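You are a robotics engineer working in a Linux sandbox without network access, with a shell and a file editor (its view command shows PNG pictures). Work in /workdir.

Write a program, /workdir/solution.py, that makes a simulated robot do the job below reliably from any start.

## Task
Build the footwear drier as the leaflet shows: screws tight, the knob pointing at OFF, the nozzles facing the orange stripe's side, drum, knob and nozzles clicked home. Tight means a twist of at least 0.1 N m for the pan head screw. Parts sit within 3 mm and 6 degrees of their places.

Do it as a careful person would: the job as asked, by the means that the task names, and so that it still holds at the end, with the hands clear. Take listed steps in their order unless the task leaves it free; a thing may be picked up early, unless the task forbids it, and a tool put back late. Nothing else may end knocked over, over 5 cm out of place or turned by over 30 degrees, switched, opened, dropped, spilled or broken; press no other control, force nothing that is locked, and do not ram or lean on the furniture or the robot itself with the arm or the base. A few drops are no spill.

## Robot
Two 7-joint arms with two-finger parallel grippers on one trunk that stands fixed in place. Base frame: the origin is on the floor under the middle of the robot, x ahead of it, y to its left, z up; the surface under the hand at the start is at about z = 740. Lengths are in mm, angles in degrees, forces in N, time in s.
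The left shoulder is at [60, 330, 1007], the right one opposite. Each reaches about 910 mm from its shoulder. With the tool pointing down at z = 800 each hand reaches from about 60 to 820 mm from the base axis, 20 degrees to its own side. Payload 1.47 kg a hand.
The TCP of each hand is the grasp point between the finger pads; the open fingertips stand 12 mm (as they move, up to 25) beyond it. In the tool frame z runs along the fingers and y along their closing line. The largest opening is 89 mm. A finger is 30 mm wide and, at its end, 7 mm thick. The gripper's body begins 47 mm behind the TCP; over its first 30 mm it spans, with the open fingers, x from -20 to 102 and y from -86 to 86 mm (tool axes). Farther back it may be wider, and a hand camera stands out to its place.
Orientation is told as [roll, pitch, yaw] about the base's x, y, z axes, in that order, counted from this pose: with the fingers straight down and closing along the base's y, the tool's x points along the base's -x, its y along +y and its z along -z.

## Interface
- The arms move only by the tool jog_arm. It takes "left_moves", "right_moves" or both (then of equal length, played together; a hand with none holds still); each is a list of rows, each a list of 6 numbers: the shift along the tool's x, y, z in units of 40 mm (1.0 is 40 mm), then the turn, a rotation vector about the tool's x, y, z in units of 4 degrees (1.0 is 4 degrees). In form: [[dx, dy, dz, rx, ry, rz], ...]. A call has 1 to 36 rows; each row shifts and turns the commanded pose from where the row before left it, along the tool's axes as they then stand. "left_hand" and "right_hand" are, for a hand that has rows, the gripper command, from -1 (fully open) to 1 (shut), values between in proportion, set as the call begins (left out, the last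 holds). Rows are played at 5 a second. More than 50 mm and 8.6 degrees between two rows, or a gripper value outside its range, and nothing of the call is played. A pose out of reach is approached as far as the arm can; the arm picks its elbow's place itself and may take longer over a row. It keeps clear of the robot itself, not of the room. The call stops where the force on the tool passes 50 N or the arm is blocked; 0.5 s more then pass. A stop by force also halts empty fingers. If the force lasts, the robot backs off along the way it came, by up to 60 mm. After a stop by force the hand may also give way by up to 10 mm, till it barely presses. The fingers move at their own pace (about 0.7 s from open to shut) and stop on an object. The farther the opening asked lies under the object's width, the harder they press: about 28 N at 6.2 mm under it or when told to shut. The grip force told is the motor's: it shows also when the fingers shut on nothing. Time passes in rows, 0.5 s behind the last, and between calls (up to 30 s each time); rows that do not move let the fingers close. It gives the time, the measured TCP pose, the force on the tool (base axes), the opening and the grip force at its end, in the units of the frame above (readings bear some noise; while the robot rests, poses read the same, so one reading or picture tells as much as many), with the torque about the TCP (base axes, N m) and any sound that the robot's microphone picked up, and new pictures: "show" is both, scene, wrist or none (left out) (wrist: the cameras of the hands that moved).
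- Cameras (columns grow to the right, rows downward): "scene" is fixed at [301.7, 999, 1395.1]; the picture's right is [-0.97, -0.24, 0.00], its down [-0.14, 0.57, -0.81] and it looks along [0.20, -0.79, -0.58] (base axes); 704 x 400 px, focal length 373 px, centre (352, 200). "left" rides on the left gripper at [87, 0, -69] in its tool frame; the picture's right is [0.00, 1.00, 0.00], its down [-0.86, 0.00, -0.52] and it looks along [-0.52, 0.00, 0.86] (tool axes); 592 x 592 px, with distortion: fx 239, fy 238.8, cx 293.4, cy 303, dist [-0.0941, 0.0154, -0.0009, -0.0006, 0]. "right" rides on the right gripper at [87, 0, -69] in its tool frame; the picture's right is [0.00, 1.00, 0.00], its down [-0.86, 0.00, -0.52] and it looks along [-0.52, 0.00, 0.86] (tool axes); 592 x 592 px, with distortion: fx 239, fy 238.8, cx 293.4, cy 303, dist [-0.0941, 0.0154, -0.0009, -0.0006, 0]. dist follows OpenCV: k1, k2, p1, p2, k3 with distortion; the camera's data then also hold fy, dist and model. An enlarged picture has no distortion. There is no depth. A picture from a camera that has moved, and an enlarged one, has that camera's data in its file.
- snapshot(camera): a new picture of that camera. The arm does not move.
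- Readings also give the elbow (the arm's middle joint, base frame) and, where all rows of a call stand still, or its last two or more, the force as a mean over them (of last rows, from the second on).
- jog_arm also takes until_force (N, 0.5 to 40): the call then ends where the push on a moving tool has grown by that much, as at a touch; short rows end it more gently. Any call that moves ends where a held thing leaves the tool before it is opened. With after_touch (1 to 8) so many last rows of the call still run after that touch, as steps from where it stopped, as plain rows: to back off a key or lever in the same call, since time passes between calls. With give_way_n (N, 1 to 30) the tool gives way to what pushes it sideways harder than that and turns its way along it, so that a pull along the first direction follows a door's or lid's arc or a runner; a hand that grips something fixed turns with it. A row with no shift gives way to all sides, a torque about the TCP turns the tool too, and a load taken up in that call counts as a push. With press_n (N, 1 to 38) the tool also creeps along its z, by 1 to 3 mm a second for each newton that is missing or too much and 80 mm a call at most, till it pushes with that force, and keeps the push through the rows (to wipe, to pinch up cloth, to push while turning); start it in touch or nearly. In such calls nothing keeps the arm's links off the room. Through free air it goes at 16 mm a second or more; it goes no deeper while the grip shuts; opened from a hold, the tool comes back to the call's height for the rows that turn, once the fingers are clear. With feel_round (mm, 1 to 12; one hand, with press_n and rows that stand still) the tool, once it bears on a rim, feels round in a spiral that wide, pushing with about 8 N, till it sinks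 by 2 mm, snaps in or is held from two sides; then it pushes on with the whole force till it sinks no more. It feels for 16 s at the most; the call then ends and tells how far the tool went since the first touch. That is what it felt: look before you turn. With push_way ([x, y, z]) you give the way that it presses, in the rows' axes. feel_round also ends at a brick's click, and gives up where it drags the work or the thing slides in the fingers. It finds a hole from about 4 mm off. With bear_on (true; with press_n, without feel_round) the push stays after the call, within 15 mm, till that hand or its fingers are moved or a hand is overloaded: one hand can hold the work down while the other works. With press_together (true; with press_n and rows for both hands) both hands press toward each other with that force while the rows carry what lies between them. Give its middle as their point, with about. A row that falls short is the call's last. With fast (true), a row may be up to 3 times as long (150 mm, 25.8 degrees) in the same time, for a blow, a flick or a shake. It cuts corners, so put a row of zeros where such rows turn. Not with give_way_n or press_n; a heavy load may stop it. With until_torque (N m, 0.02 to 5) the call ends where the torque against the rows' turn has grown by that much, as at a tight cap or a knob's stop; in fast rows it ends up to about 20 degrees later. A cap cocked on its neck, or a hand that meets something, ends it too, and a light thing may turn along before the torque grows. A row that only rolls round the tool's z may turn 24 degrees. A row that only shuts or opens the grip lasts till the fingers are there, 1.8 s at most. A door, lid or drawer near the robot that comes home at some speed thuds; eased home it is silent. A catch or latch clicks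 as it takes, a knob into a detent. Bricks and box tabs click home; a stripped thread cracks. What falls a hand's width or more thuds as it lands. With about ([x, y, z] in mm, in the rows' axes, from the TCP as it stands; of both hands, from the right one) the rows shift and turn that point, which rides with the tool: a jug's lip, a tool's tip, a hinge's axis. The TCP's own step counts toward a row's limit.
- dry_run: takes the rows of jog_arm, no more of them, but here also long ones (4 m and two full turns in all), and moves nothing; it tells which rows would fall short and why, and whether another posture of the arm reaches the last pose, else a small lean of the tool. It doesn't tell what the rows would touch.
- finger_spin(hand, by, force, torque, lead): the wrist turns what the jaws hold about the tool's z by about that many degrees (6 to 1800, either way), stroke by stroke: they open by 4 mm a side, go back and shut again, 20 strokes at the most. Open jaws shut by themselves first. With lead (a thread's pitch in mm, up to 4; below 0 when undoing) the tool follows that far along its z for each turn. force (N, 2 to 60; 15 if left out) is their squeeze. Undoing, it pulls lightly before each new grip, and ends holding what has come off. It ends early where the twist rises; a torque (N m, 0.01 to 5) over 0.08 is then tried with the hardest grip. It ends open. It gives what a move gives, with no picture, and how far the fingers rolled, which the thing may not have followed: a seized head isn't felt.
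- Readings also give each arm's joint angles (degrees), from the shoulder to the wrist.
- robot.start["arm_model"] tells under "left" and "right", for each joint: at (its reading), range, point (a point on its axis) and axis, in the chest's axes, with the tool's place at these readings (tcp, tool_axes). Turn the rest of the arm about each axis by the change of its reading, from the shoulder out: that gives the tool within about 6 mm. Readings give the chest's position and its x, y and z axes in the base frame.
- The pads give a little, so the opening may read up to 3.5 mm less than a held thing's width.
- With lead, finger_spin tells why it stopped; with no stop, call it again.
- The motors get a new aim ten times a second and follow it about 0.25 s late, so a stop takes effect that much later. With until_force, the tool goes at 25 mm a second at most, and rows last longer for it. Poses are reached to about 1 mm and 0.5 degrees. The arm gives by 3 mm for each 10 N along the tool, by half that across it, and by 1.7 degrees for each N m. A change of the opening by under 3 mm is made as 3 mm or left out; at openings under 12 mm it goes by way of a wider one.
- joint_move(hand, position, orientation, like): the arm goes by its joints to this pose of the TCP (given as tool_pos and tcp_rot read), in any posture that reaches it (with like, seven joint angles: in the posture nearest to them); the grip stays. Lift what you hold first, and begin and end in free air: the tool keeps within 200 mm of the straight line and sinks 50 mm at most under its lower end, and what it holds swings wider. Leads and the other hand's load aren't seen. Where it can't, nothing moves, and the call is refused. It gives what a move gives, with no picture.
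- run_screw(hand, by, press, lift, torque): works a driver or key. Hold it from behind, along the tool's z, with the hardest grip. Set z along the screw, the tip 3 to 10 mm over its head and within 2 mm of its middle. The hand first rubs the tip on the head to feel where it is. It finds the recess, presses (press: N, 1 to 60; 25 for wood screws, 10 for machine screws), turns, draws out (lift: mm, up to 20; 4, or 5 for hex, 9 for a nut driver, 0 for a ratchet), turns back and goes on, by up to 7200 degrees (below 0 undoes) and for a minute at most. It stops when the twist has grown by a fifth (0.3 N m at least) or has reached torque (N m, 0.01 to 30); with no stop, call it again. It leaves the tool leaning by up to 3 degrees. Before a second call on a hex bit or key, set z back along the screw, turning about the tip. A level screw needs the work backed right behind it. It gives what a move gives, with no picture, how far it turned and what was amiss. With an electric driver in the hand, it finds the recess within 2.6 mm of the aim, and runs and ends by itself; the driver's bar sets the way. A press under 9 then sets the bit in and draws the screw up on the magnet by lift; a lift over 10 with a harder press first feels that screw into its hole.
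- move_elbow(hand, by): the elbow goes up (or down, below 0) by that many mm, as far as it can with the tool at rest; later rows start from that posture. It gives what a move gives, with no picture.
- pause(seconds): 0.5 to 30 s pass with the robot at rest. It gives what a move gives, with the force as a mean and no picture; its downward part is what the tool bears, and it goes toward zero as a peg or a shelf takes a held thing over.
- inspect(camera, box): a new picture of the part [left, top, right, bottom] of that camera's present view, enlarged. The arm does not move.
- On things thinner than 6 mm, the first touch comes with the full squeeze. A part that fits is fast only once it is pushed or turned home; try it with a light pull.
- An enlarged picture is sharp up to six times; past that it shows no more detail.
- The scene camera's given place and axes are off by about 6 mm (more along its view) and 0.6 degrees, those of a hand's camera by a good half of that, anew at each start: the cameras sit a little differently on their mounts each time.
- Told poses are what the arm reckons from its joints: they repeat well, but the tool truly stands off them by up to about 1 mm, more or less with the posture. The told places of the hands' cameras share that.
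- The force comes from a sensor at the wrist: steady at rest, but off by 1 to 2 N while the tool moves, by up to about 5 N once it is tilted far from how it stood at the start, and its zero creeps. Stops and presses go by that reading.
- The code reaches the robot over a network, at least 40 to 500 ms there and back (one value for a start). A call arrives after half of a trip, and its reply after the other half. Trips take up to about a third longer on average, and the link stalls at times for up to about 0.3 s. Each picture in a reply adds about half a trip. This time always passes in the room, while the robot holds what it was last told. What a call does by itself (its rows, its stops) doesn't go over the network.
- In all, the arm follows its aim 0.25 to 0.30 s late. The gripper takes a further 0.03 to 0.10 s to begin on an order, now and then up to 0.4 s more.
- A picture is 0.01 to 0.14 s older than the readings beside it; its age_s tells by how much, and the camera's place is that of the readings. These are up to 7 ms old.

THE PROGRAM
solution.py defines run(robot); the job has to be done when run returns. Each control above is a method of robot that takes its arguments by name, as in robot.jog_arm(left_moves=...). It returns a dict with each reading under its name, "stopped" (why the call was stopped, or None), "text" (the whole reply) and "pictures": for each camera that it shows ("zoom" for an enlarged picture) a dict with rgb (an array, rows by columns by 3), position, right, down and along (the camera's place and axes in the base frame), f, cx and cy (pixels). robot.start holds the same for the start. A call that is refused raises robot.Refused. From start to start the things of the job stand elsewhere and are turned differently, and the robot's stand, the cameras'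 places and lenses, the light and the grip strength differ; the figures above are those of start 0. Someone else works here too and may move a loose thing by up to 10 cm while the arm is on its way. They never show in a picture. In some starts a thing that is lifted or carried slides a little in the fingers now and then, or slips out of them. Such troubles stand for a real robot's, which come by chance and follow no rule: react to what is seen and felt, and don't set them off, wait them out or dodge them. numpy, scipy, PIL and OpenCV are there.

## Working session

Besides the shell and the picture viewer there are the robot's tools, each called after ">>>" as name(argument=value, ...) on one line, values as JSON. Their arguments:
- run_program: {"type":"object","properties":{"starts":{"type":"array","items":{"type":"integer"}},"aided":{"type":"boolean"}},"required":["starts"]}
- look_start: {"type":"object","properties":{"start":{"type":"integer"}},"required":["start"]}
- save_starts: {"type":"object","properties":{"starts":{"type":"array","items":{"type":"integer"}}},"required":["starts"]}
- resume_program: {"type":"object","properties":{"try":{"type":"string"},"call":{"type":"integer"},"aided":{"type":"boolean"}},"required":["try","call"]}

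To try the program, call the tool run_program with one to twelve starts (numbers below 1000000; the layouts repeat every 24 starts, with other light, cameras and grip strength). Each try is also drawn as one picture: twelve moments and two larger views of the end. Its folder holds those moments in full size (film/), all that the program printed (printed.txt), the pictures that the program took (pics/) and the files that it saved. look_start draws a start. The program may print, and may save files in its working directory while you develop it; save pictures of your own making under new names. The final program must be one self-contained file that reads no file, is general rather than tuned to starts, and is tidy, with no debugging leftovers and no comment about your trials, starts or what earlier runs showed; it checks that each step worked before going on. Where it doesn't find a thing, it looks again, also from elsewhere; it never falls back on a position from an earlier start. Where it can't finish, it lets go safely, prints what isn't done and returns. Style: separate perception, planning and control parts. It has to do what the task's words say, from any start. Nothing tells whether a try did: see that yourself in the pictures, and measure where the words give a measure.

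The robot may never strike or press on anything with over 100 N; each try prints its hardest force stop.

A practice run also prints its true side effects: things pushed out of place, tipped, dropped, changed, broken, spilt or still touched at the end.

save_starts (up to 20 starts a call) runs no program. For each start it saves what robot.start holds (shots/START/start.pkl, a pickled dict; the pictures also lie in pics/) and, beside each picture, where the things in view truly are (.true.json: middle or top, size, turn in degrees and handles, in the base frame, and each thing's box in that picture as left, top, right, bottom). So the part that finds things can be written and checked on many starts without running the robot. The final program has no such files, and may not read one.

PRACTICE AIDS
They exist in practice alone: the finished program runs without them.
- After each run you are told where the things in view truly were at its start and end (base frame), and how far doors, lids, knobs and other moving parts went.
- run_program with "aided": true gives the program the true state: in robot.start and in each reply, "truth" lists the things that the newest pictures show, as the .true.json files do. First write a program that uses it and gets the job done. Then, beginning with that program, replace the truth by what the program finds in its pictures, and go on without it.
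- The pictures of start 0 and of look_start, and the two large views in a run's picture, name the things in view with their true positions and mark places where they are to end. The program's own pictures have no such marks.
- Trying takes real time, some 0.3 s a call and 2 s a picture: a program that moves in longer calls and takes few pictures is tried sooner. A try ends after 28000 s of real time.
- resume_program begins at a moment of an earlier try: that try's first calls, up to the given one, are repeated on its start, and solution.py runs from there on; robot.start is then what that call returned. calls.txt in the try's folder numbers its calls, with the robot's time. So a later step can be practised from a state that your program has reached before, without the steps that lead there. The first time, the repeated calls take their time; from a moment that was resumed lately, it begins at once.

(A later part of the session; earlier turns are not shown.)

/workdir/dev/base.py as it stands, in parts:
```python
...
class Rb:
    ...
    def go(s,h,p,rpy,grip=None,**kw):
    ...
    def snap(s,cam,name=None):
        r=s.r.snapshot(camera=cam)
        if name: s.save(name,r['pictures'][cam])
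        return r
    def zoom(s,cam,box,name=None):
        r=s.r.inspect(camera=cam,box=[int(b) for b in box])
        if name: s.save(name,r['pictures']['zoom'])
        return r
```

>>> run_program(starts=[0], aided=true)

```text
start 0: the program ran to its end; ended at 4 s after 4 calls; force stops 0; side effects: none; picture: runs/003_start0/film.png
truly, at the start (base frame, mm): drier case middle [693.0, 137.0, 769.0], turned 93.0 degrees; blower motor middle [554.0, 74.0, 755.0], turned -84.0 degrees; clockwork timer middle [407.0, 290.0, 771.0], turned 99.0 degrees; air filter middle [451.0, 46.0, 760.0], turned -29.0 degrees; heater block middle [532.0, 156.0, 760.0], turned 17.0 degrees; heater block middle [416.0, -130.0, 760.0], turned -77.0 degrees; socket plate middle [650.0, 458.0, 755.0], turned 179.0 degrees; scent pod middle [502.0, 382.0, 752.0], turned -112.0 degrees; long pipe middle [722.0, -224.0, 830.0], turned -88.0 degrees; long pipe middle [720.0, -160.0, 830.0], turned -88.0 degrees; short pipe middle [700.0, -347.0, 790.0], turned 9.0 degrees; short pipe middle [480.0, 195.0, 790.0], turned 31.0 degrees; blower drum middle [403.0, 202.0, 748.0], turned -160.0 degrees; pan head screw middle [512.0, 646.0, 744.0], turned 103.0 degrees; pan head screw middle [464.0, 589.0, 744.0], turned -103.0 degrees; timer knob middle [565.0, 260.0, 748.0], turned 122.0 degrees
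truly, at the end (base frame, mm): drier case middle [693.0, 137.0, 769.0], turned 93.0 degrees; blower motor middle [554.0, 74.0, 755.0], turned -84.0 degrees; clockwork timer middle [407.0, 290.0, 771.0], turned 99.0 degrees; air filter middle [451.0, 46.0, 760.0], turned -29.0 degrees; heater block middle [532.0, 156.0, 760.0], turned 17.0 degrees; heater block middle [416.0, -130.0, 760.0], turned -77.0 degrees; socket plate middle [650.0, 458.0, 755.0], turned 179.0 degrees; scent pod middle [502.0, 382.0, 752.0], turned -112.0 degrees; long pipe middle [722.0, -224.0, 830.0], turned -88.0 degrees; long pipe middle [720.0, -160.0, 830.0], turned -88.0 degrees; short pipe middle [700.0, -347.0, 790.0], turned 9.0 degrees; short pipe middle [480.0, 195.0, 790.0], turned 31.0 degrees; blower drum middle [403.0, 202.0, 748.0], turned -160.0 degrees; pan head screw middle [512.0, 646.0, 744.0], turned 103.0 degrees; pan head screw middle [464.0, 589.0, 744.0], turned -103.0 degrees; timer knob middle [565.0, 260.0, 748.0], turned 122.0 degrees
,  1.0e+00, -2.4e-03]), 'down': array([0.754 , 0.0018, 0.6569]), 'along': array([ 0.6569, -0.0016, -0.754 ]), 'f': 309.6, 'cx': 284.4, 'cy': 299.4, 'age_s': 0.125, 'rgb': (592, 592, 3)}
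[{'name': 'drier case', 'centre': [693.0, 137.0, 769.0], 'size': [220.0, 170.0, 59.0], 'yaw': 93.0, 'tilt': 0, 'foot_top_z': [740.0, 799.0]}, {'name': 'blower motor', 'centre': [554.0, 74.0, 755.0], 'size': [36.0, 36.0, 31.0], 'yaw': -84.0, 'tilt': 0, 'foot_top_z': [740.0, 771.0]}, {'name': 'clockwork timer', 'centre': [407.0, 290.0, 771.0], 'size': [40.0, 40.0, 63.0], 'yaw': 99.0, 'tilt': 0, 'foot_top_z': [740.0, 803.0]}, {'name': 'air filter', 'centre': [451.0, 46.0, 760.0], 'size': [70.0, 8.0, 41.0], 'yaw': -29.0, 'tilt': 0, 'foot_top_z': [740.0, 781.0]}, {'name': 'heater block', 'centre': [532.0, 156.0, 760.0], 'size': [22.0, 50.0, 40.0], 'yaw': 17.0, 'tilt': 0, 'foot_top_z': [740.0, 780.0]}, {'name': 'heater block', 'centre': [416.0, -130.0, 760.0], 'size': [22.0, 50.0, 40.0], 'yaw': -77.0, 'tilt': 0, 'foot_top_z': [740.0, 780.0]}, {'name': 'socket plate', 'centre': [650.0, 458.0, 755.0], 'size': [211.0, 161.0, 30.0], 'yaw': 179.0, 'tilt': 0, 'foot_top_z': [740.0, 770.0]}, {'name': 'scent pod', 'centre': [502.0, 382.0, 752.0], 'size': [30.0, 30.0, 24.0], 'yaw': -112.0, 'tilt': 0, 'foot_top_z': [740.0, 764.0]}, {'name': 'long pipe', 'centre': [722.0, -224.0, 830.0], 'size': [26.0, 26.0, 160.0], 'yaw': -88.0, 'tilt': 0, 'foot_top_z': [750.0, 910.0]}, {'name': 'long pipe', 'centre': [720.0, -160.0, 830.0], 'size': [26.0, 26.0, 160.0], 'yaw': -88.0, 'tilt': 0, 'foot_top_z': [750.0, 910.0]}, {'name': 'short pipe', 'centre': [700.0, -347.0, 790.0], 'size': [26.0, 26.0, 100.0], 'yaw': 9.0, 'tilt': 0, 'foot_top_z': [740.0, 840.0]}, {'name': 'short pipe', 'centre': [480.0, 195.0, 790.0], 'size': [26.0, 26.0, 100.0], 'yaw': 31.0, 'tilt': 0, 'foot_top_z': [740.0, 840.0]}, {'name': 'blower drum', 'centre': [403.0, 202.0, 748.0], 'size': [52.0, 52.0, 17.0], 'yaw': -160.0, 'tilt':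 0, 'foot_top_z': [740.0, 757.0]}, {'name': 'pan head screw', 'centre': [512.0, 646.0, 744.0], 'size': [11.0, 11.0, 20.0], 'yaw': 103.0, 'tilt': 79, 'foot_top_z': [736.0, 752.0]}, {'name': 'pan head screw', 'centre': [464.0, 589.0, 744.0], 'size': [11.0, 11.0, 20.0], 'yaw': -103.0, 'tilt': 79, 'foot_top_z': [736.0, 752.0]}, {'name': 'timer knob', 'centre': [565.0, 260.0, 748.0], 'size': [32.0, 32.0, 17.0], 'yaw': 122.0, 'tilt': 0, 'foot_top_z': [740.0, 757.0]}]
2.35 times; it has an f, cx and cy of its own
```

```bash
cd /workdir; ls -R runs; cut -c1-600 runs/003_start0/printed.txt; cat runs/003_start0/calls.txt
```

```text
runs:
003_start0

runs/003_start0:
calls.txt
film
film.png
pics
printed.txt
solution.py

runs/003_start0/film:
00_0s.png
01_0s.png
02_0s.png
03_0s.png
04_0s.png
05_0s.png
06_4s.png
07_4s.png
08_4s.png
09_4s.png
10_4s.png
11_4s.png

runs/003_start0/pics:
000_left.json
000_left.png
000_right.json
000_right.png
000_scene.json
000_scene.png
002_left.json
002_left.png
003_zoom.json
003_zoom.png
004_zoom.json
004_zoom.png
{'truth': [{'name': 'drier case', 'centre': [693.0, 137.0, 769.0], 'size': [220.0, 170.0, 59.0], 'yaw': 93.0, 'tilt': 0, 'foot_top_z': [740.0, 799.0]}, {'name': 'blower motor', 'centre': [554.0, 74.0, 755.0], 'size': [36.0, 36.0, 31.0], 'yaw': -84.0, 'tilt': 0, 'foot_top_z': [740.0, 771.0]}, {'name': 'clockwork timer', 'centre': [407.0, 290.0, 771.0], 'size': [40.0, 40.0, 63.0], 'yaw': 99.0, 'tilt': 0, 'foot_top_z': [740.0, 803.0]}, {'name': 'air filter', 'centre': [451.0, 46.0, 760.0], 'size': [70.0, 8.0, 41.0], 'yaw': -29.0, 'tilt': 0, 'foot_top_z': [740.0, 781.0]}, {'name': 'heater block', 
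left go [ 700  120 1050] -> [700.2, 119.9, 1051.3] [-0.1, -9.9, 0.1] None [-0.5, -0.3, -0.5] 88.8
time_s: 3.0
left_tool_pos: [700.2, 119.9, 1051.3]
left_tcp_rot: [-0.1, -9.9, 0.1]
left_wrist_force: [-0.5, -0.3, -0.5]
left_ft_torque: [0.04, -0.08, 0.01]
left_opening: 88.8
left_grasp_force: 0.1
left_joint angles: [28.2, 36.5, -16.1, 55.8, 6.9, 79.2, -164.7]
left_elbow: [255.9, 241.0, 1212.0]
right_tool_pos: [431.9, -167.5, 994.0]
right_tcp_rot: [0.0, -0.1, 0.0]
right_wrist_force: [-0.2, 0.0, -0.3]
right_ft_torque: [0.0, -0.03, -0.01]
right_opening: 88.8
right_grasp_force: 0.1
right_joint angles: [82.9, -22.9, -52.1, 125.7, -19.1, 69.9, -140.1]
right_elbow: [91.0, -419.0, 1289.0]
left joints allow a turn about the tool's z of: [10.0, -350.0]
chest position: [-0.0, 0.0, 1007.1]
chest axes: [[1.0, 0.0, 0.0], [0.0, 1.0, 0.0], [0.0, 0.0, 1.0]]
taken
dict_keys(['stopped', 'text', 'taken', 'truth', 'pictures'])
1.30 times; it has an f, cx and cy of its own
{'position': array([ 603.4,  120. , 1104.6]), 'right': array([-2.0e-04,  1.0e+00, -2.4e-03]), 'down': array([0.754 , 0.0018, 0.6569]), 'along': array([ 0.6569, -0.0016, -0.754 ]), 'f': 309.6, 'cx': 284.4, 'cy': 299.4, 'age_s': 0.125, 'rgb': (592, 592, 3)}
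[{'name': 'drier case', 'centre': [693.0, 137.0, 769.0], 'size': [220.0, 170.0, 59.0], 'yaw': 93.0, 'tilt': 0, 'foot_top_z': [740.0, 799.0]}, {'name': 'blower motor', 'centre': [554.0, 74.0, 755.0], 'size': [36.0, 36.0, 31.0], 'yaw': -84.0, 'tilt': 0, 'foot_top_z': [740.0, 771.0]}, {'name': 'clockwork timer', 'centre': [407.0, 290.0, 771.0], 'size': [40.0, 40.0, 63.0], 'yaw': 99.0, 'tilt': 0, 'foot_top_z': [740.0, 803.0]}, {'name': 'air filter', 'centre': [451.0, 46.0, 760.0], 'size': [70.0, 8.0, 41.0], 'yaw': -29.0, 'tilt': 0, 'foot_top_z': [740.0, 781.0]}, {'name': 'heater block', 'centre': 
2.35 times; it has an f, cx and cy of its own
1 3.0 s jog_arm
2 3.2 s snapshot
3 3.5 s inspect
4 3.7 s inspect
```

View /workdir/runs/003_start0/film.png

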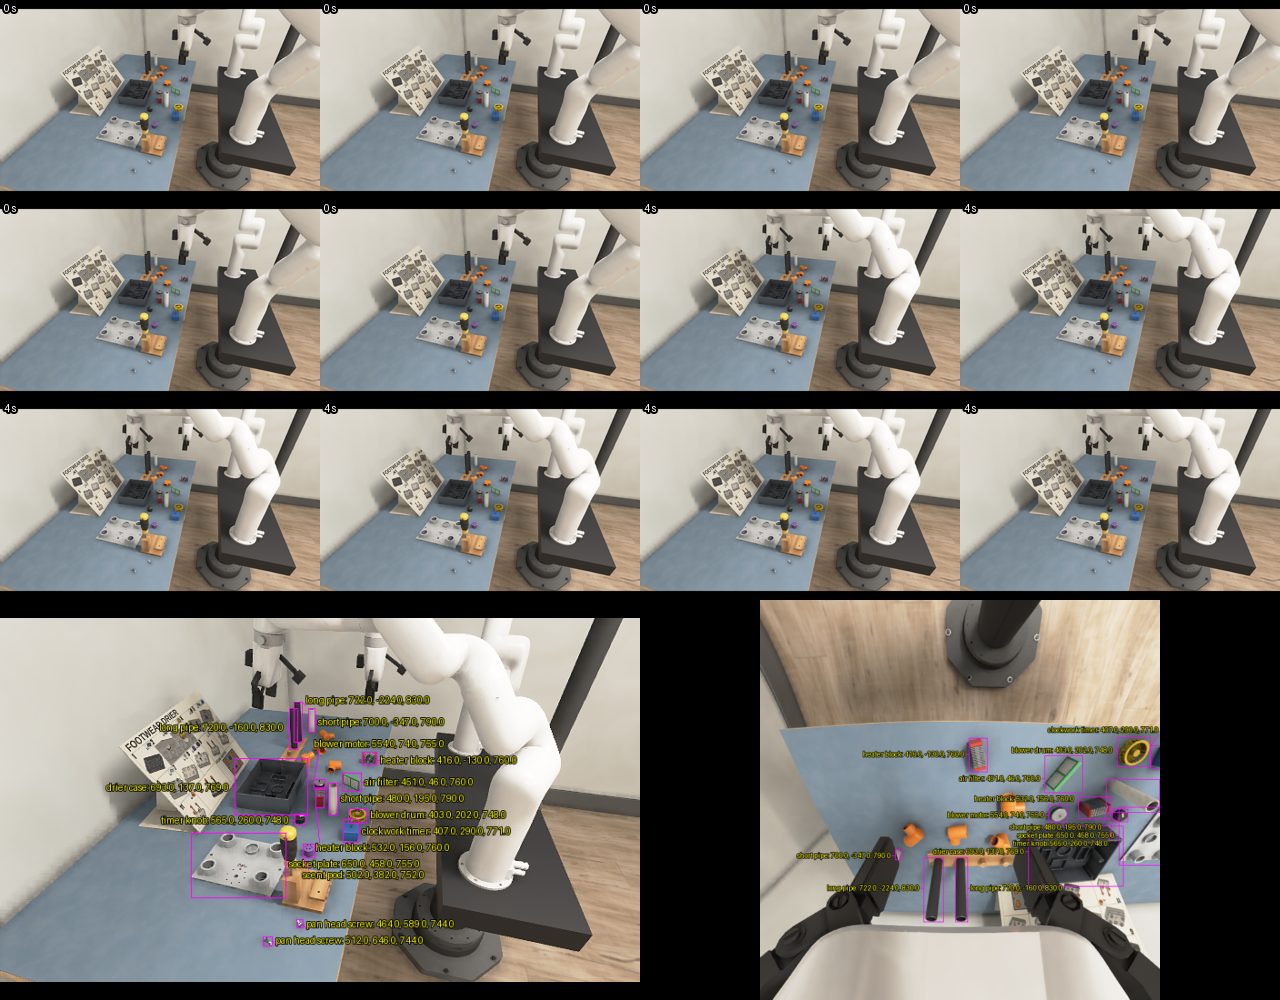

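View /workdir/runs/003_start0/pics/002_left.png

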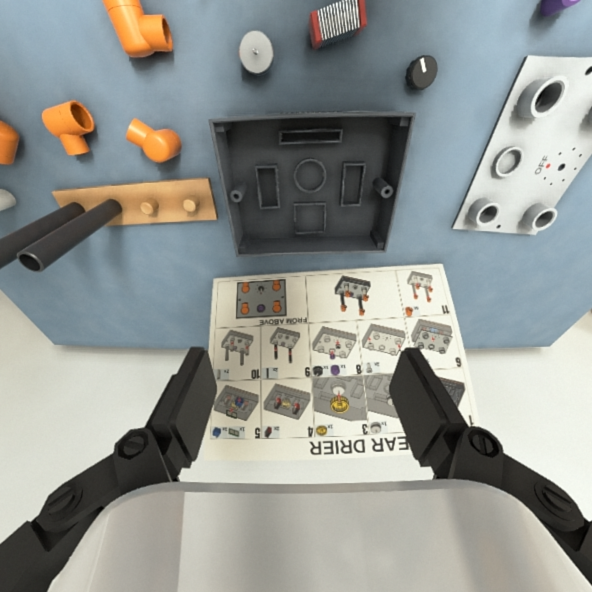

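View /workdir/runs/003_start0/pics/004_zoom.png

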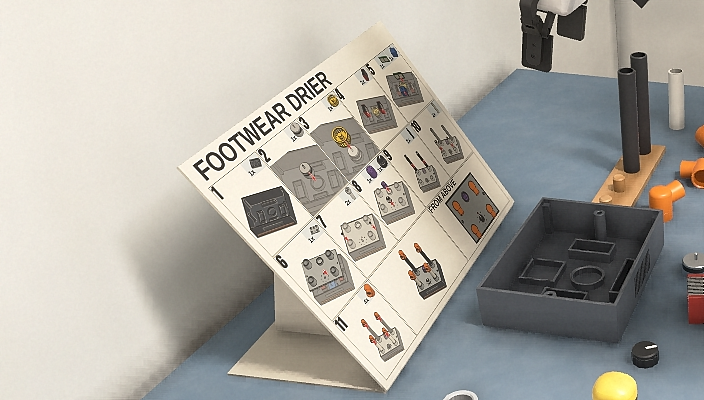

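```bash
cd /workdir; cat dev/base.py > solution.py; cat >> solution.py <<'EOF'
def run(robot):
    b=Rb(robot)
    r=b.go('left',[740,130,1050],[0,-35,0])
    r=b.snap('left')
    for y in (130,210,290):
        for x in (170,250,330,410):
            b.zoom('left',[x-10,y-10,x+90,y+90])
EOF
```

```text
(no output)
```

>>> run_program(starts=[0])

```text
start 0: the program ran to its end; ended at 6 s after 14 calls; force stops 0; side effects: none; picture: runs/004_start0/film.png
truly, at the start (base frame, mm): drier case middle [693.0, 137.0, 769.0], turned 93.0 degrees; blower motor middle [554.0, 74.0, 755.0], turned -84.0 degrees; clockwork timer middle [407.0, 290.0, 771.0], turned 99.0 degrees; air filter middle [451.0, 46.0, 760.0], turned -29.0 degrees; heater block middle [532.0, 156.0, 760.0], turned 17.0 degrees; heater block middle [416.0, -130.0, 760.0], turned -77.0 degrees; socket plate middle [650.0, 458.0, 755.0], turned 179.0 degrees; scent pod middle [502.0, 382.0, 752.0], turned -112.0 degrees; long pipe middle [722.0, -224.0, 830.0], turned -88.0 degrees; long pipe middle [720.0, -160.0, 830.0], turned -88.0 degrees; short pipe middle [700.0, -347.0, 790.0], turned 9.0 degrees; short pipe middle [480.0, 195.0, 790.0], turned 31.0 degrees; blower drum middle [403.0, 202.0, 748.0], turned -160.0 degrees; pan head screw middle [512.0, 646.0, 744.0], turned 103.0 degrees; pan head screw middle [464.0, 589.0, 744.0], turned -103.0 degrees; timer knob middle [565.0, 260.0, 748.0], turned 122.0 degrees
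truly, at the end (base frame, mm): drier case middle [693.0, 137.0, 769.0], turned 93.0 degrees; blower motor middle [554.0, 74.0, 755.0], turned -84.0 degrees; clockwork timer middle [407.0, 290.0, 771.0], turned 99.0 degrees; air filter middle [451.0, 46.0, 760.0], turned -29.0 degrees; heater block middle [532.0, 156.0, 760.0], turned 17.0 degrees; heater block middle [416.0, -130.0, 760.0], turned -77.0 degrees; socket plate middle [650.0, 458.0, 755.0], turned 179.0 degrees; scent pod middle [502.0, 382.0, 752.0], turned -112.0 degrees; long pipe middle [722.0, -224.0, 830.0], turned -88.0 degrees; long pipe middle [720.0, -160.0, 830.0], turned -88.0 degrees; short pipe middle [700.0, -347.0, 790.0], turned 9.0 degrees; short pipe middle [480.0, 195.0, 790.0], turned 31.0 degrees; blower drum middle [403.0, 202.0, 748.0], turned -160.0 degrees; pan head screw middle [512.0, 646.0, 744.0], turned 103.0 degrees; pan head screw middle [464.0, 589.0, 744.0], turned -103.0 degrees; timer knob middle [565.0, 260.0, 748.0], turned 122.0 degrees
left go [ 740  130 1050] -> [740.1, 130.5, 1050.8] [0.3, -34.9, 0.0] None [-0.8, -0.5, 0.2] 88.8
```

```bash
cd /workdir; ls runs/004_start0/pics; cat runs/004_start0/pics/00[34]_zoom.json; python3 -c "
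import cv2,glob,numpy as np
fs=sorted(glob.glob('runs/004_start0/pics/*zoom.png'))
ims=[cv2.imread(f) for f in fs]
M=np.vstack([np.hstack(ims[4*r:4*r+4]) for r in range(3)])
M=M[::-1,::-1]
cv2.imwrite('pics/leaf.png',M)
print(M.shape)
"
```

```text
000_left.json
000_left.png
000_right.json
000_right.png
000_scene.json
000_scene.png
002_left.json
002_left.png
003_zoom.json
003_zoom.png
004_zoom.json
004_zoom.png
005_zoom.json
005_zoom.png
006_zoom.json
006_zoom.png
007_zoom.json
007_zoom.png
008_zoom.json
008_zoom.png
009_zoom.json
009_zoom.png
010_zoom.json
010_zoom.png
011_zoom.json
011_zoom.png
012_zoom.json
012_zoom.png
013_zoom.json
013_zoom.png
015_zoom.json
015_zoom.png
{"position": [629.9, 130.0, 1057.1], "right": [-0.0013, 1.0, 0.0018], "down": [0.4051, -0.0011, 0.9143], "along": [0.9143, 0.002, -0.4051], "f": 1231.6, "cx": 756.3, "cy": 1025.0, "age_s": 0.111}{"position": [629.6, 130.2, 1057.2], "right": [-0.0012, 1.0, 0.0016], "down": [0.4048, -0.001, 0.9144], "along": [0.9144, 0.0017, -0.4048], "f": 1283.3, "cx": 314.8, "cy": 1042.7, "age_s": 0.107}(1776, 2368, 3)
```

View /workdir/pics/leaf.png

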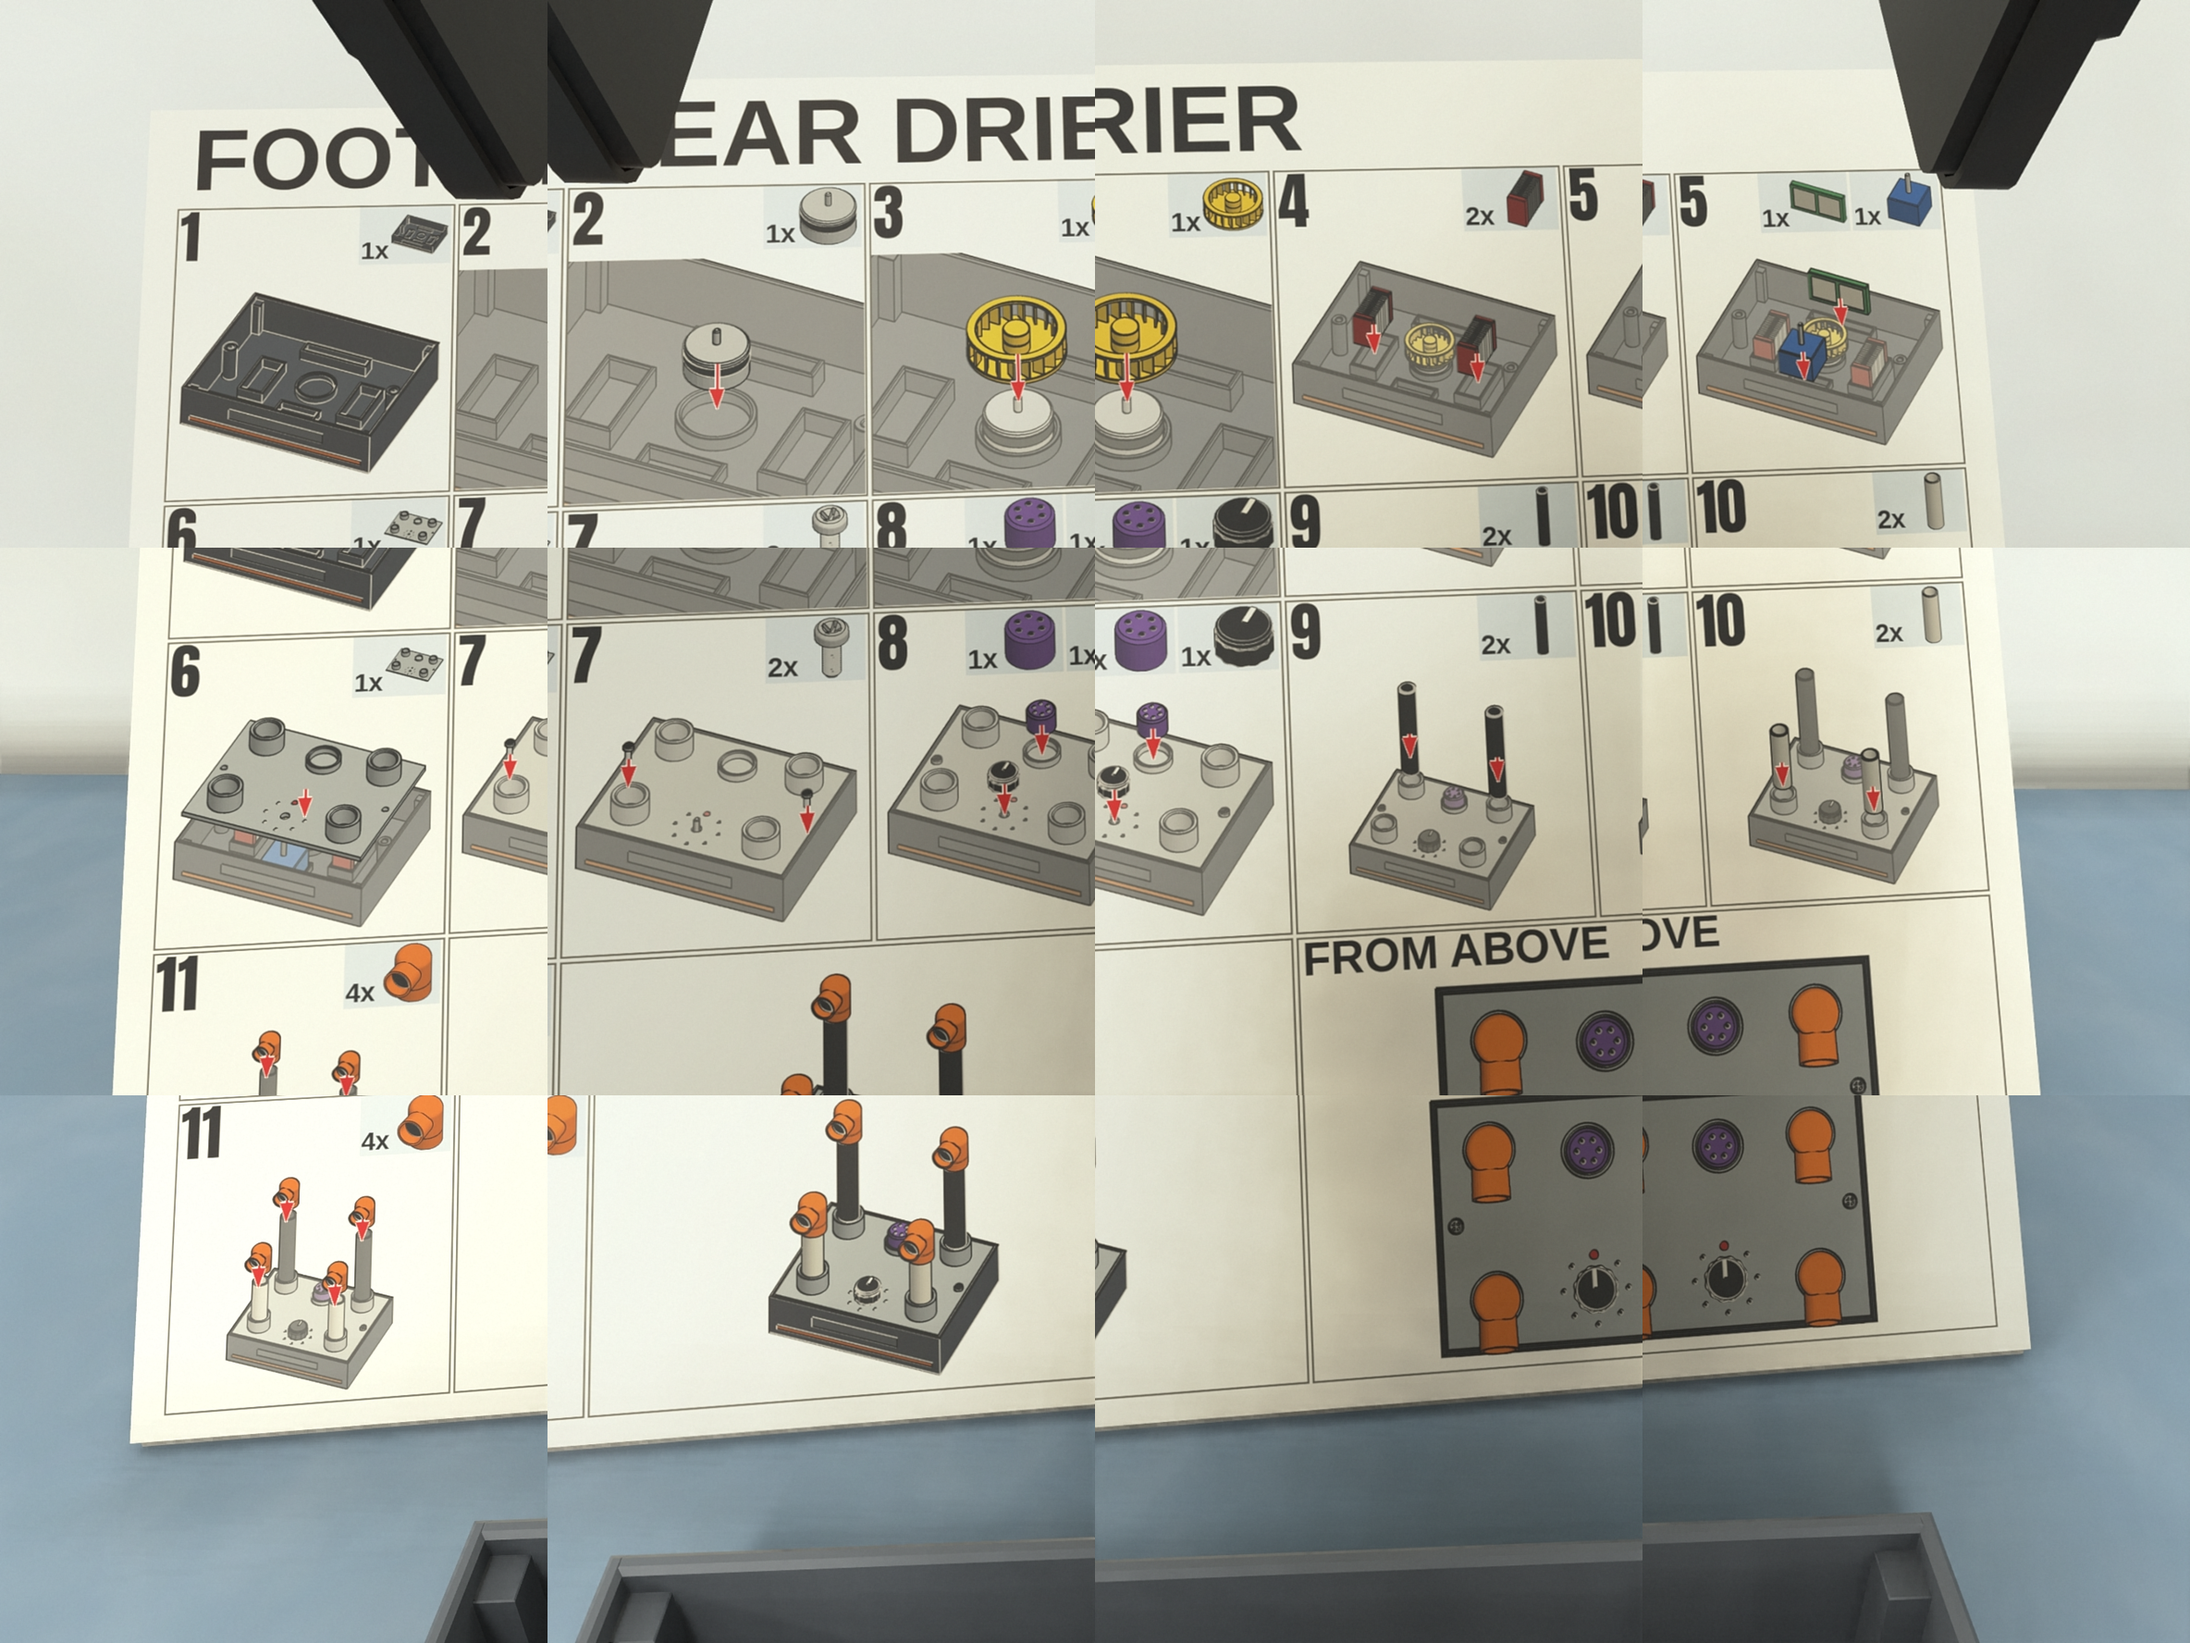

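View /workdir/pics/scenes1.png

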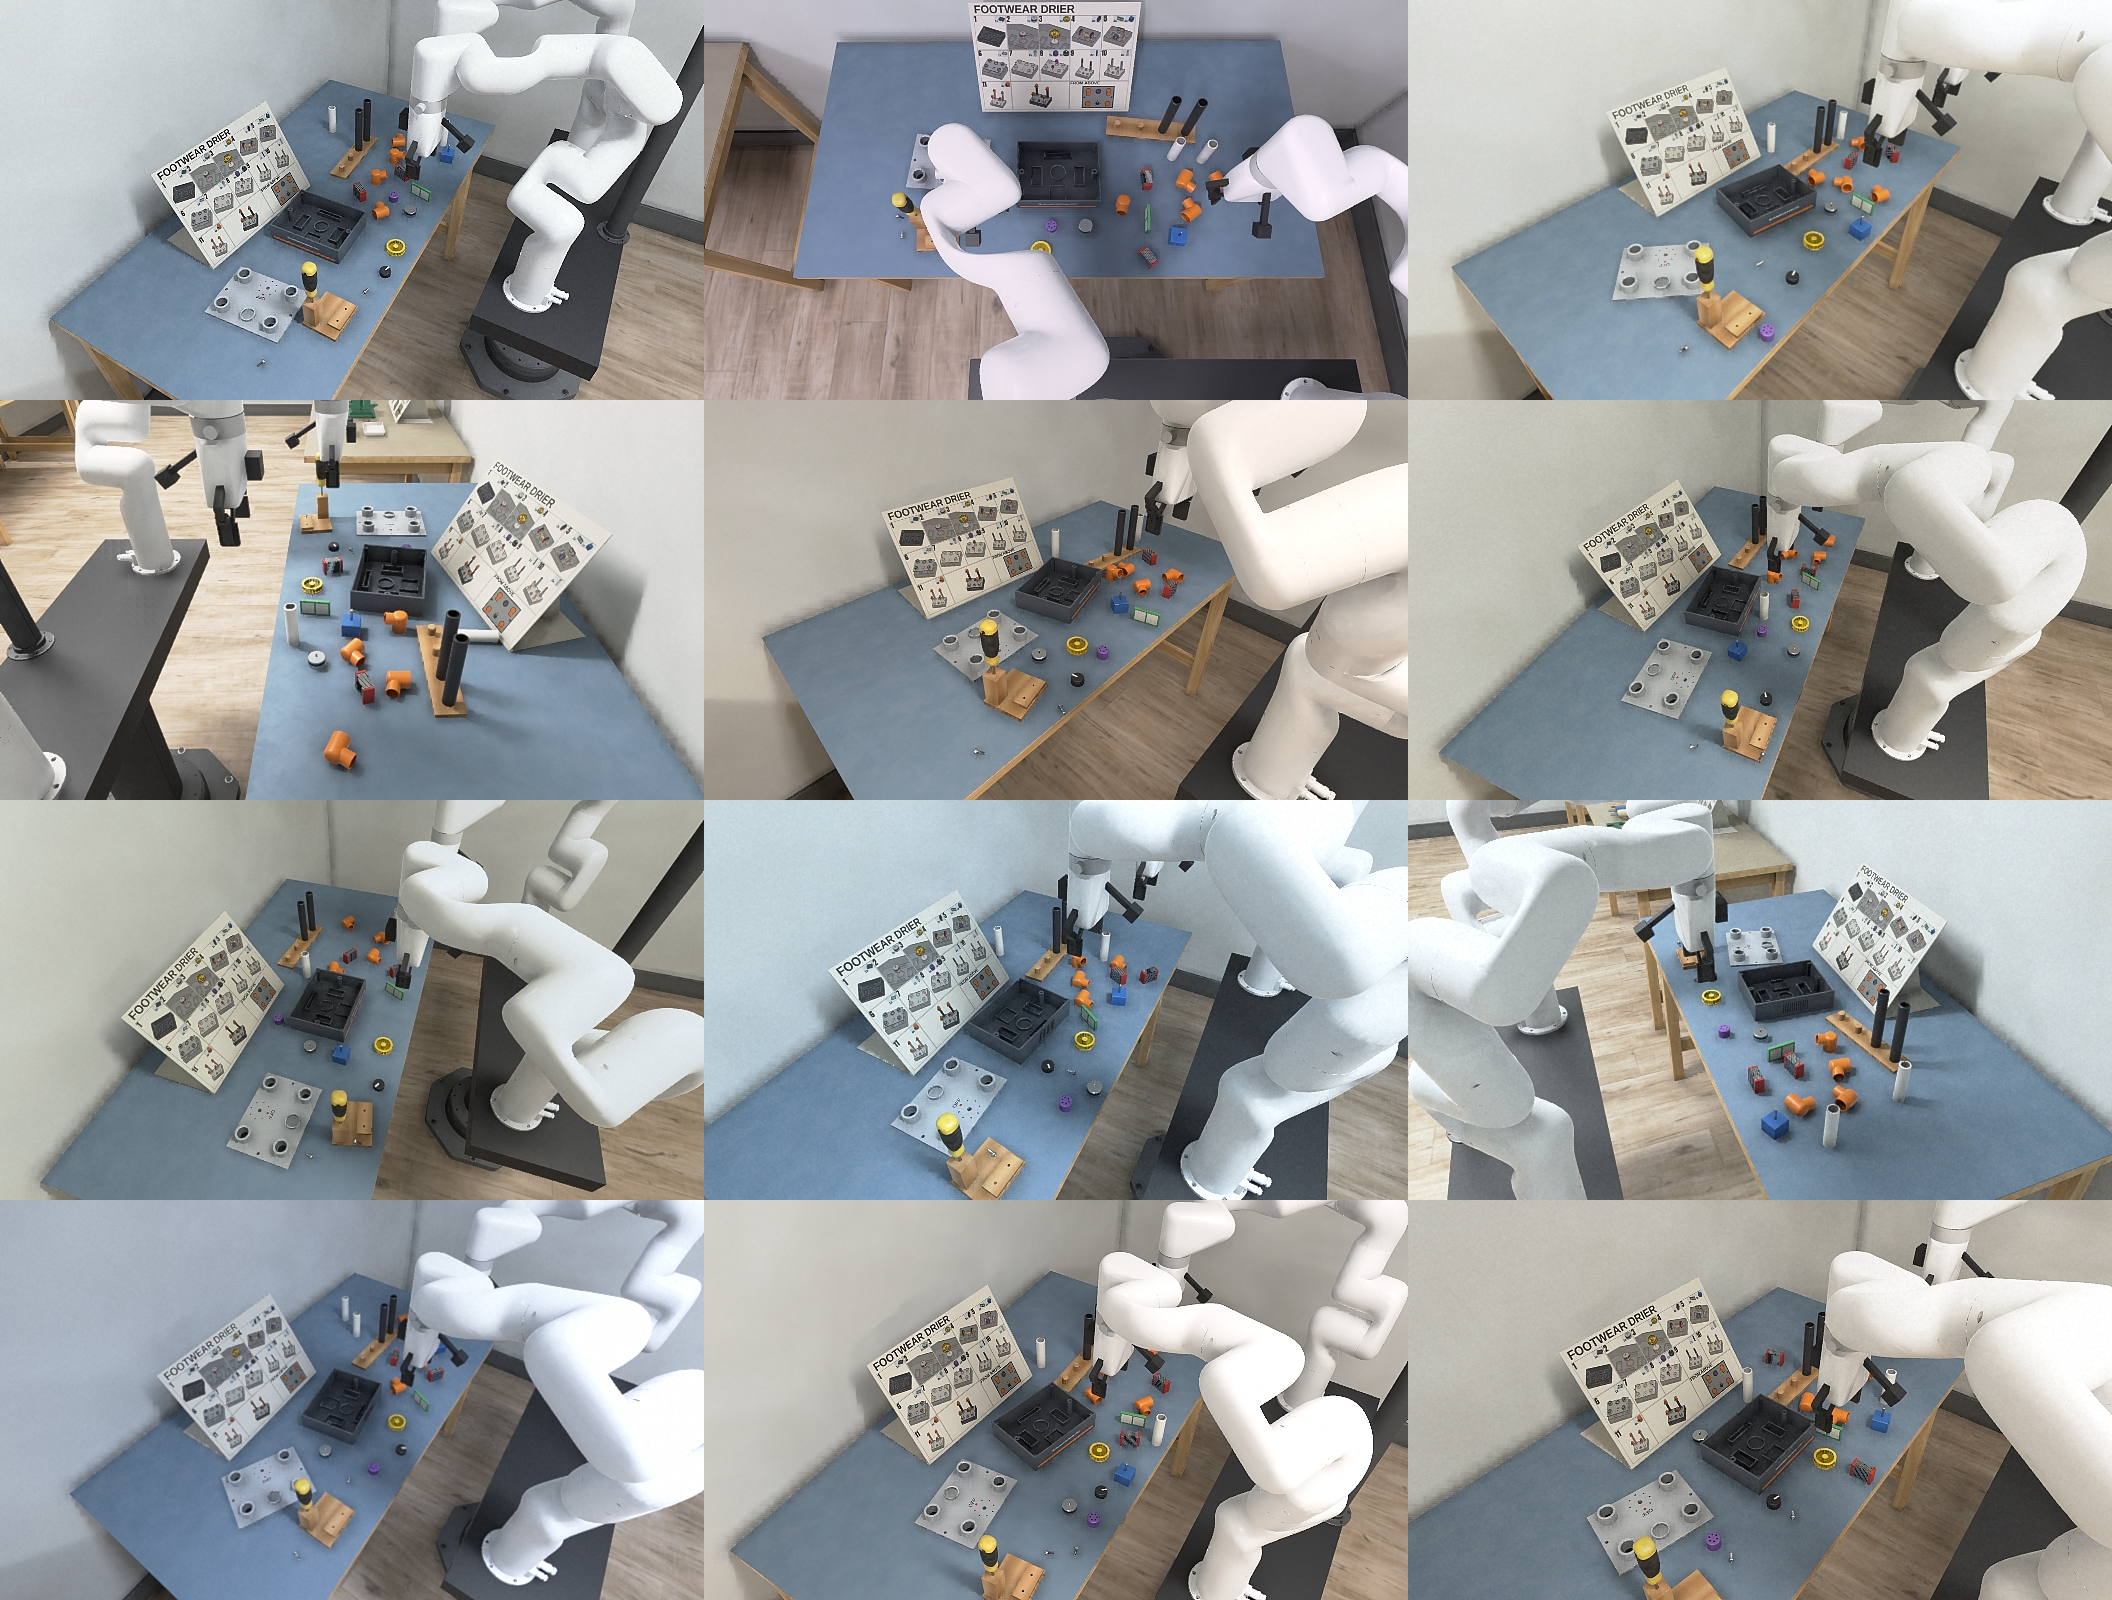

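```bash
cd /workdir; cat >> dev/base.py <<'EOF'
CAM_P=np.array([87.,0,-69])
def proj(pic,P):
    P=np.atleast_2d(P)-np.array(pic['position'])
    z=P@np.array(pic['along']); x=P@np.array(pic['right'])/z; y=P@np.array(pic['down'])/z
    if 'dist' in pic:
        k1,k2,p1,p2,k3=pic['dist']; r2=x*x+y*y; g=1+k1*r2+k2*r2*r2+k3*r2**3
        x,y=x*g+2*p1*x*y+p2*(r2+2*x*x), y*g+p1*(r2+2*y*y)+2*p2*x*y
    return np.c_[pic['f']*x+pic['cx'],pic.get('fy',pic['f'])*y+pic['cy']]
def look(b,h,P,size,name,pic=None):
    pic=pic or b.r.snapshot(camera=h)['pictures'][h]
    u,v=proj(pic,P)[0]; d=(np.array(P)-pic['position'])@pic['along']
    w=size/2*pic['f']/d
    b.zoom(h,[max(0,u-w),max(0,v-w),min(591,u+w),min(591,v+w)],name)
    return pic
EOF
cat dev/base.py > solution.py; cat >> solution.py <<'EOF'
def run(robot):
    b=Rb(robot)
    r=b.go('left',[730,137,960],[0,10,0])
    p=look(b,'left',[693,137,760],260,'case')
    look(b,'left',[554,74,755],70,'motor',p)
    look(b,'left',[565,260,748],60,'knob',p)
    look(b,'left',[532,156,760],80,'heater',p)
    r=b.go('left',[700,440,1000],[0,10,0])
    p=look(b,'left',[650,458,745],260,'plate')
    r=b.go('left',[520,520,1040],[0,10,0])
    p=look(b,'left',[450,510,745],220,'stand')
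    look(b,'left',[464,589,744],50,'screw',p)
    r=b.go('left',[460,280,940],[0,10,0])
    p=look(b,'left',[407,290,780],90,'timer')
    look(b,'left',[403,202,748],80,'drum',p)
    look(b,'left',[502,382,752],60,'pod',p)
    r=b.go('left',[400,330,1050],[0,0,0])
    r=b.go('right',[620,-130,980],[0,10,0])
    p=look(b,'right',[620,-150,755],330,'nozzles')
    r=b.go('right',[540,-30,900],[0,0,0])
    p=look(b,'right',[451,46,760],100,'filter')
    look(b,'right',[530,-40,755],100,'noz1',p)
    b.zoom('scene',[280,220,400,330],'standside')
    b.zoom('scene',[300,100,420,190],'nozside')
EOF
```

```text
(no output)
```

>>> run_program(starts=[0])

```text
start 0: the program ran to its end; ended at 21 s after 28 calls; force stops 0; side effects: none; picture: runs/005_start0/film.png
truly, at the start (base frame, mm): drier case middle [693.0, 137.0, 769.0], turned 93.0 degrees; blower motor middle [554.0, 74.0, 755.0], turned -84.0 degrees; clockwork timer middle [407.0, 290.0, 771.0], turned 99.0 degrees; air filter middle [451.0, 46.0, 760.0], turned -29.0 degrees; heater block middle [532.0, 156.0, 760.0], turned 17.0 degrees; heater block middle [416.0, -130.0, 760.0], turned -77.0 degrees; socket plate middle [650.0, 458.0, 755.0], turned 179.0 degrees; scent pod middle [502.0, 382.0, 752.0], turned -112.0 degrees; long pipe middle [722.0, -224.0, 830.0], turned -88.0 degrees; long pipe middle [720.0, -160.0, 830.0], turned -88.0 degrees; short pipe middle [700.0, -347.0, 790.0], turned 9.0 degrees; short pipe middle [480.0, 195.0, 790.0], turned 31.0 degrees; blower drum middle [403.0, 202.0, 748.0], turned -160.0 degrees; pan head screw middle [512.0, 646.0, 744.0], turned 103.0 degrees; pan head screw middle [464.0, 589.0, 744.0], turned -103.0 degrees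; timer knob middle [565.0, 260.0, 748.0], turned 122.0 degrees
truly, at the end (base frame, mm): drier case middle [693.0, 137.0, 769.0], turned 93.0 degrees; blower motor middle [554.0, 74.0, 755.0], turned -84.0 degrees; clockwork timer middle [407.0, 290.0, 771.0], turned 99.0 degrees; air filter middle [451.0, 46.0, 760.0], turned -29.0 degrees; heater block middle [532.0, 156.0, 760.0], turned 17.0 degrees; heater block middle [416.0, -130.0, 760.0], turned -77.0 degrees; socket plate middle [650.0, 458.0, 755.0], turned 179.0 degrees; scent pod middle [502.0, 382.0, 752.0], turned -112.0 degrees; long pipe middle [722.0, -224.0, 830.0], turned -88.0 degrees; long pipe middle [720.0, -160.0, 830.0], turned -88.0 degrees; short pipe middle [700.0, -347.0, 790.0], turned 9.0 degrees; short pipe middle [480.0, 195.0, 790.0], turned 31.0 degrees; blower drum middle [403.0, 202.0, 748.0], turned -160.0 degrees; pan head screw middle [512.0, 646.0, 744.0], turned 103.0 degrees; pan head screw middle [464.0, 589.0, 744.0], turned -103.0 degrees; timer knob middle [565.0, 260.0, 748.0], turned 122.0 degrees
left go [730 137 960] -> [683.0, 151.2, 977.0] [0.1, 8.6, -0.1] None [0.1, -0.3, -0.5] 88.8
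left go [ 700  440 1000] -> [693.9, 368.9, 991.8] [-0.1, 9.6, 0.1] None [0.0, -0.5, 0.1] 88.8
left go [ 520  520 1040] -> [519.8, 519.7, 1039.9] [0.0, 10.0, 0.1] None [0.1, 0.0, -0.3] 88.8
left go [460 280 940] -> [460.7, 279.3, 940.4] [0.1, 10.0, 0.0] None [-0.2, 0.0, 0.2] 88.8
left go [ 400  330 1050] -> [400.9, 330.7, 1049.6] [-0.4, 0.0, 0.1] None [-0.3, 0.4, 0.0] 88.8
right go [ 620 -130  980] -> [620.5, -129.8, 979.8] [0.1, 10.0, -0.1] None [-0.6, 0.4, 0.7] 88.8
right go [540 -30 900] -> [538.3, -30.3, 899.4] [-0.3, 0.2, 0.0] None [0.2, 0.0, -0.6] 88.8
```

```bash
cd /workdir; ls runs/005_start0; cat > dev/mont.py <<'EOF'
import sys,pickle,cv2,numpy as np
def load(f):
    if f.endswith('.pkl'): return cv2.cvtColor(pickle.load(open(f,'rb'))['rgb'],cv2.COLOR_RGB2BGR)
    return cv2.imread(f)
def mont(out,fs,cols=3,size=592):
    ims=[]
    for f in fs:
        im=load(f) if isinstance(f,str) else f
        s=size/max(im.shape[:2]); im=cv2.resize(im,None,fx=s,fy=s,interpolation=cv2.INTER_AREA)
        c=np.zeros((size,size,3),np.uint8); c[:im.shape[0],:im.shape[1]]=im[:size,:size]
        if isinstance(f,str): cv2.putText(c,f.split('/')[-1][:-4],(4,16),0,0.5,(0,255,255),1)
        ims.append(c)
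    cols=min(cols,len(ims))
    while len(ims)%cols: ims.append(np.zeros_like(ims[0]))
    cv2.imwrite(out,np.vstack([np.hstack(ims[i:i+cols]) for i in range(0,len(ims),cols)]))
if __name__=='__main__':
    mont(sys.argv[1],sys.argv[4:],int(sys.argv[2]),int(sys.argv[3]))
EOF
cd runs/005_start0; python3 ../../dev/mont.py ../../pics/m1.png 3 592 case.pkl plate.pkl stand.pkl nozzles.pkl standside.pkl noz1.pkl;  python3 ../../dev/mont.py ../../pics/m2.png 4 400 motor.pkl knob.pkl heater.pkl screw.pkl timer.pkl drum.pkl pod.pkl filter.pkl
```

```text
calls.txt
case.pkl
drum.pkl
film
film.png
filter.pkl
heater.pkl
knob.pkl
motor.pkl
noz1.pkl
nozside.pkl
nozzles.pkl
pics
plate.pkl
pod.pkl
printed.txt
screw.pkl
solution.py
stand.pkl
standside.pkl
timer.pkl
```

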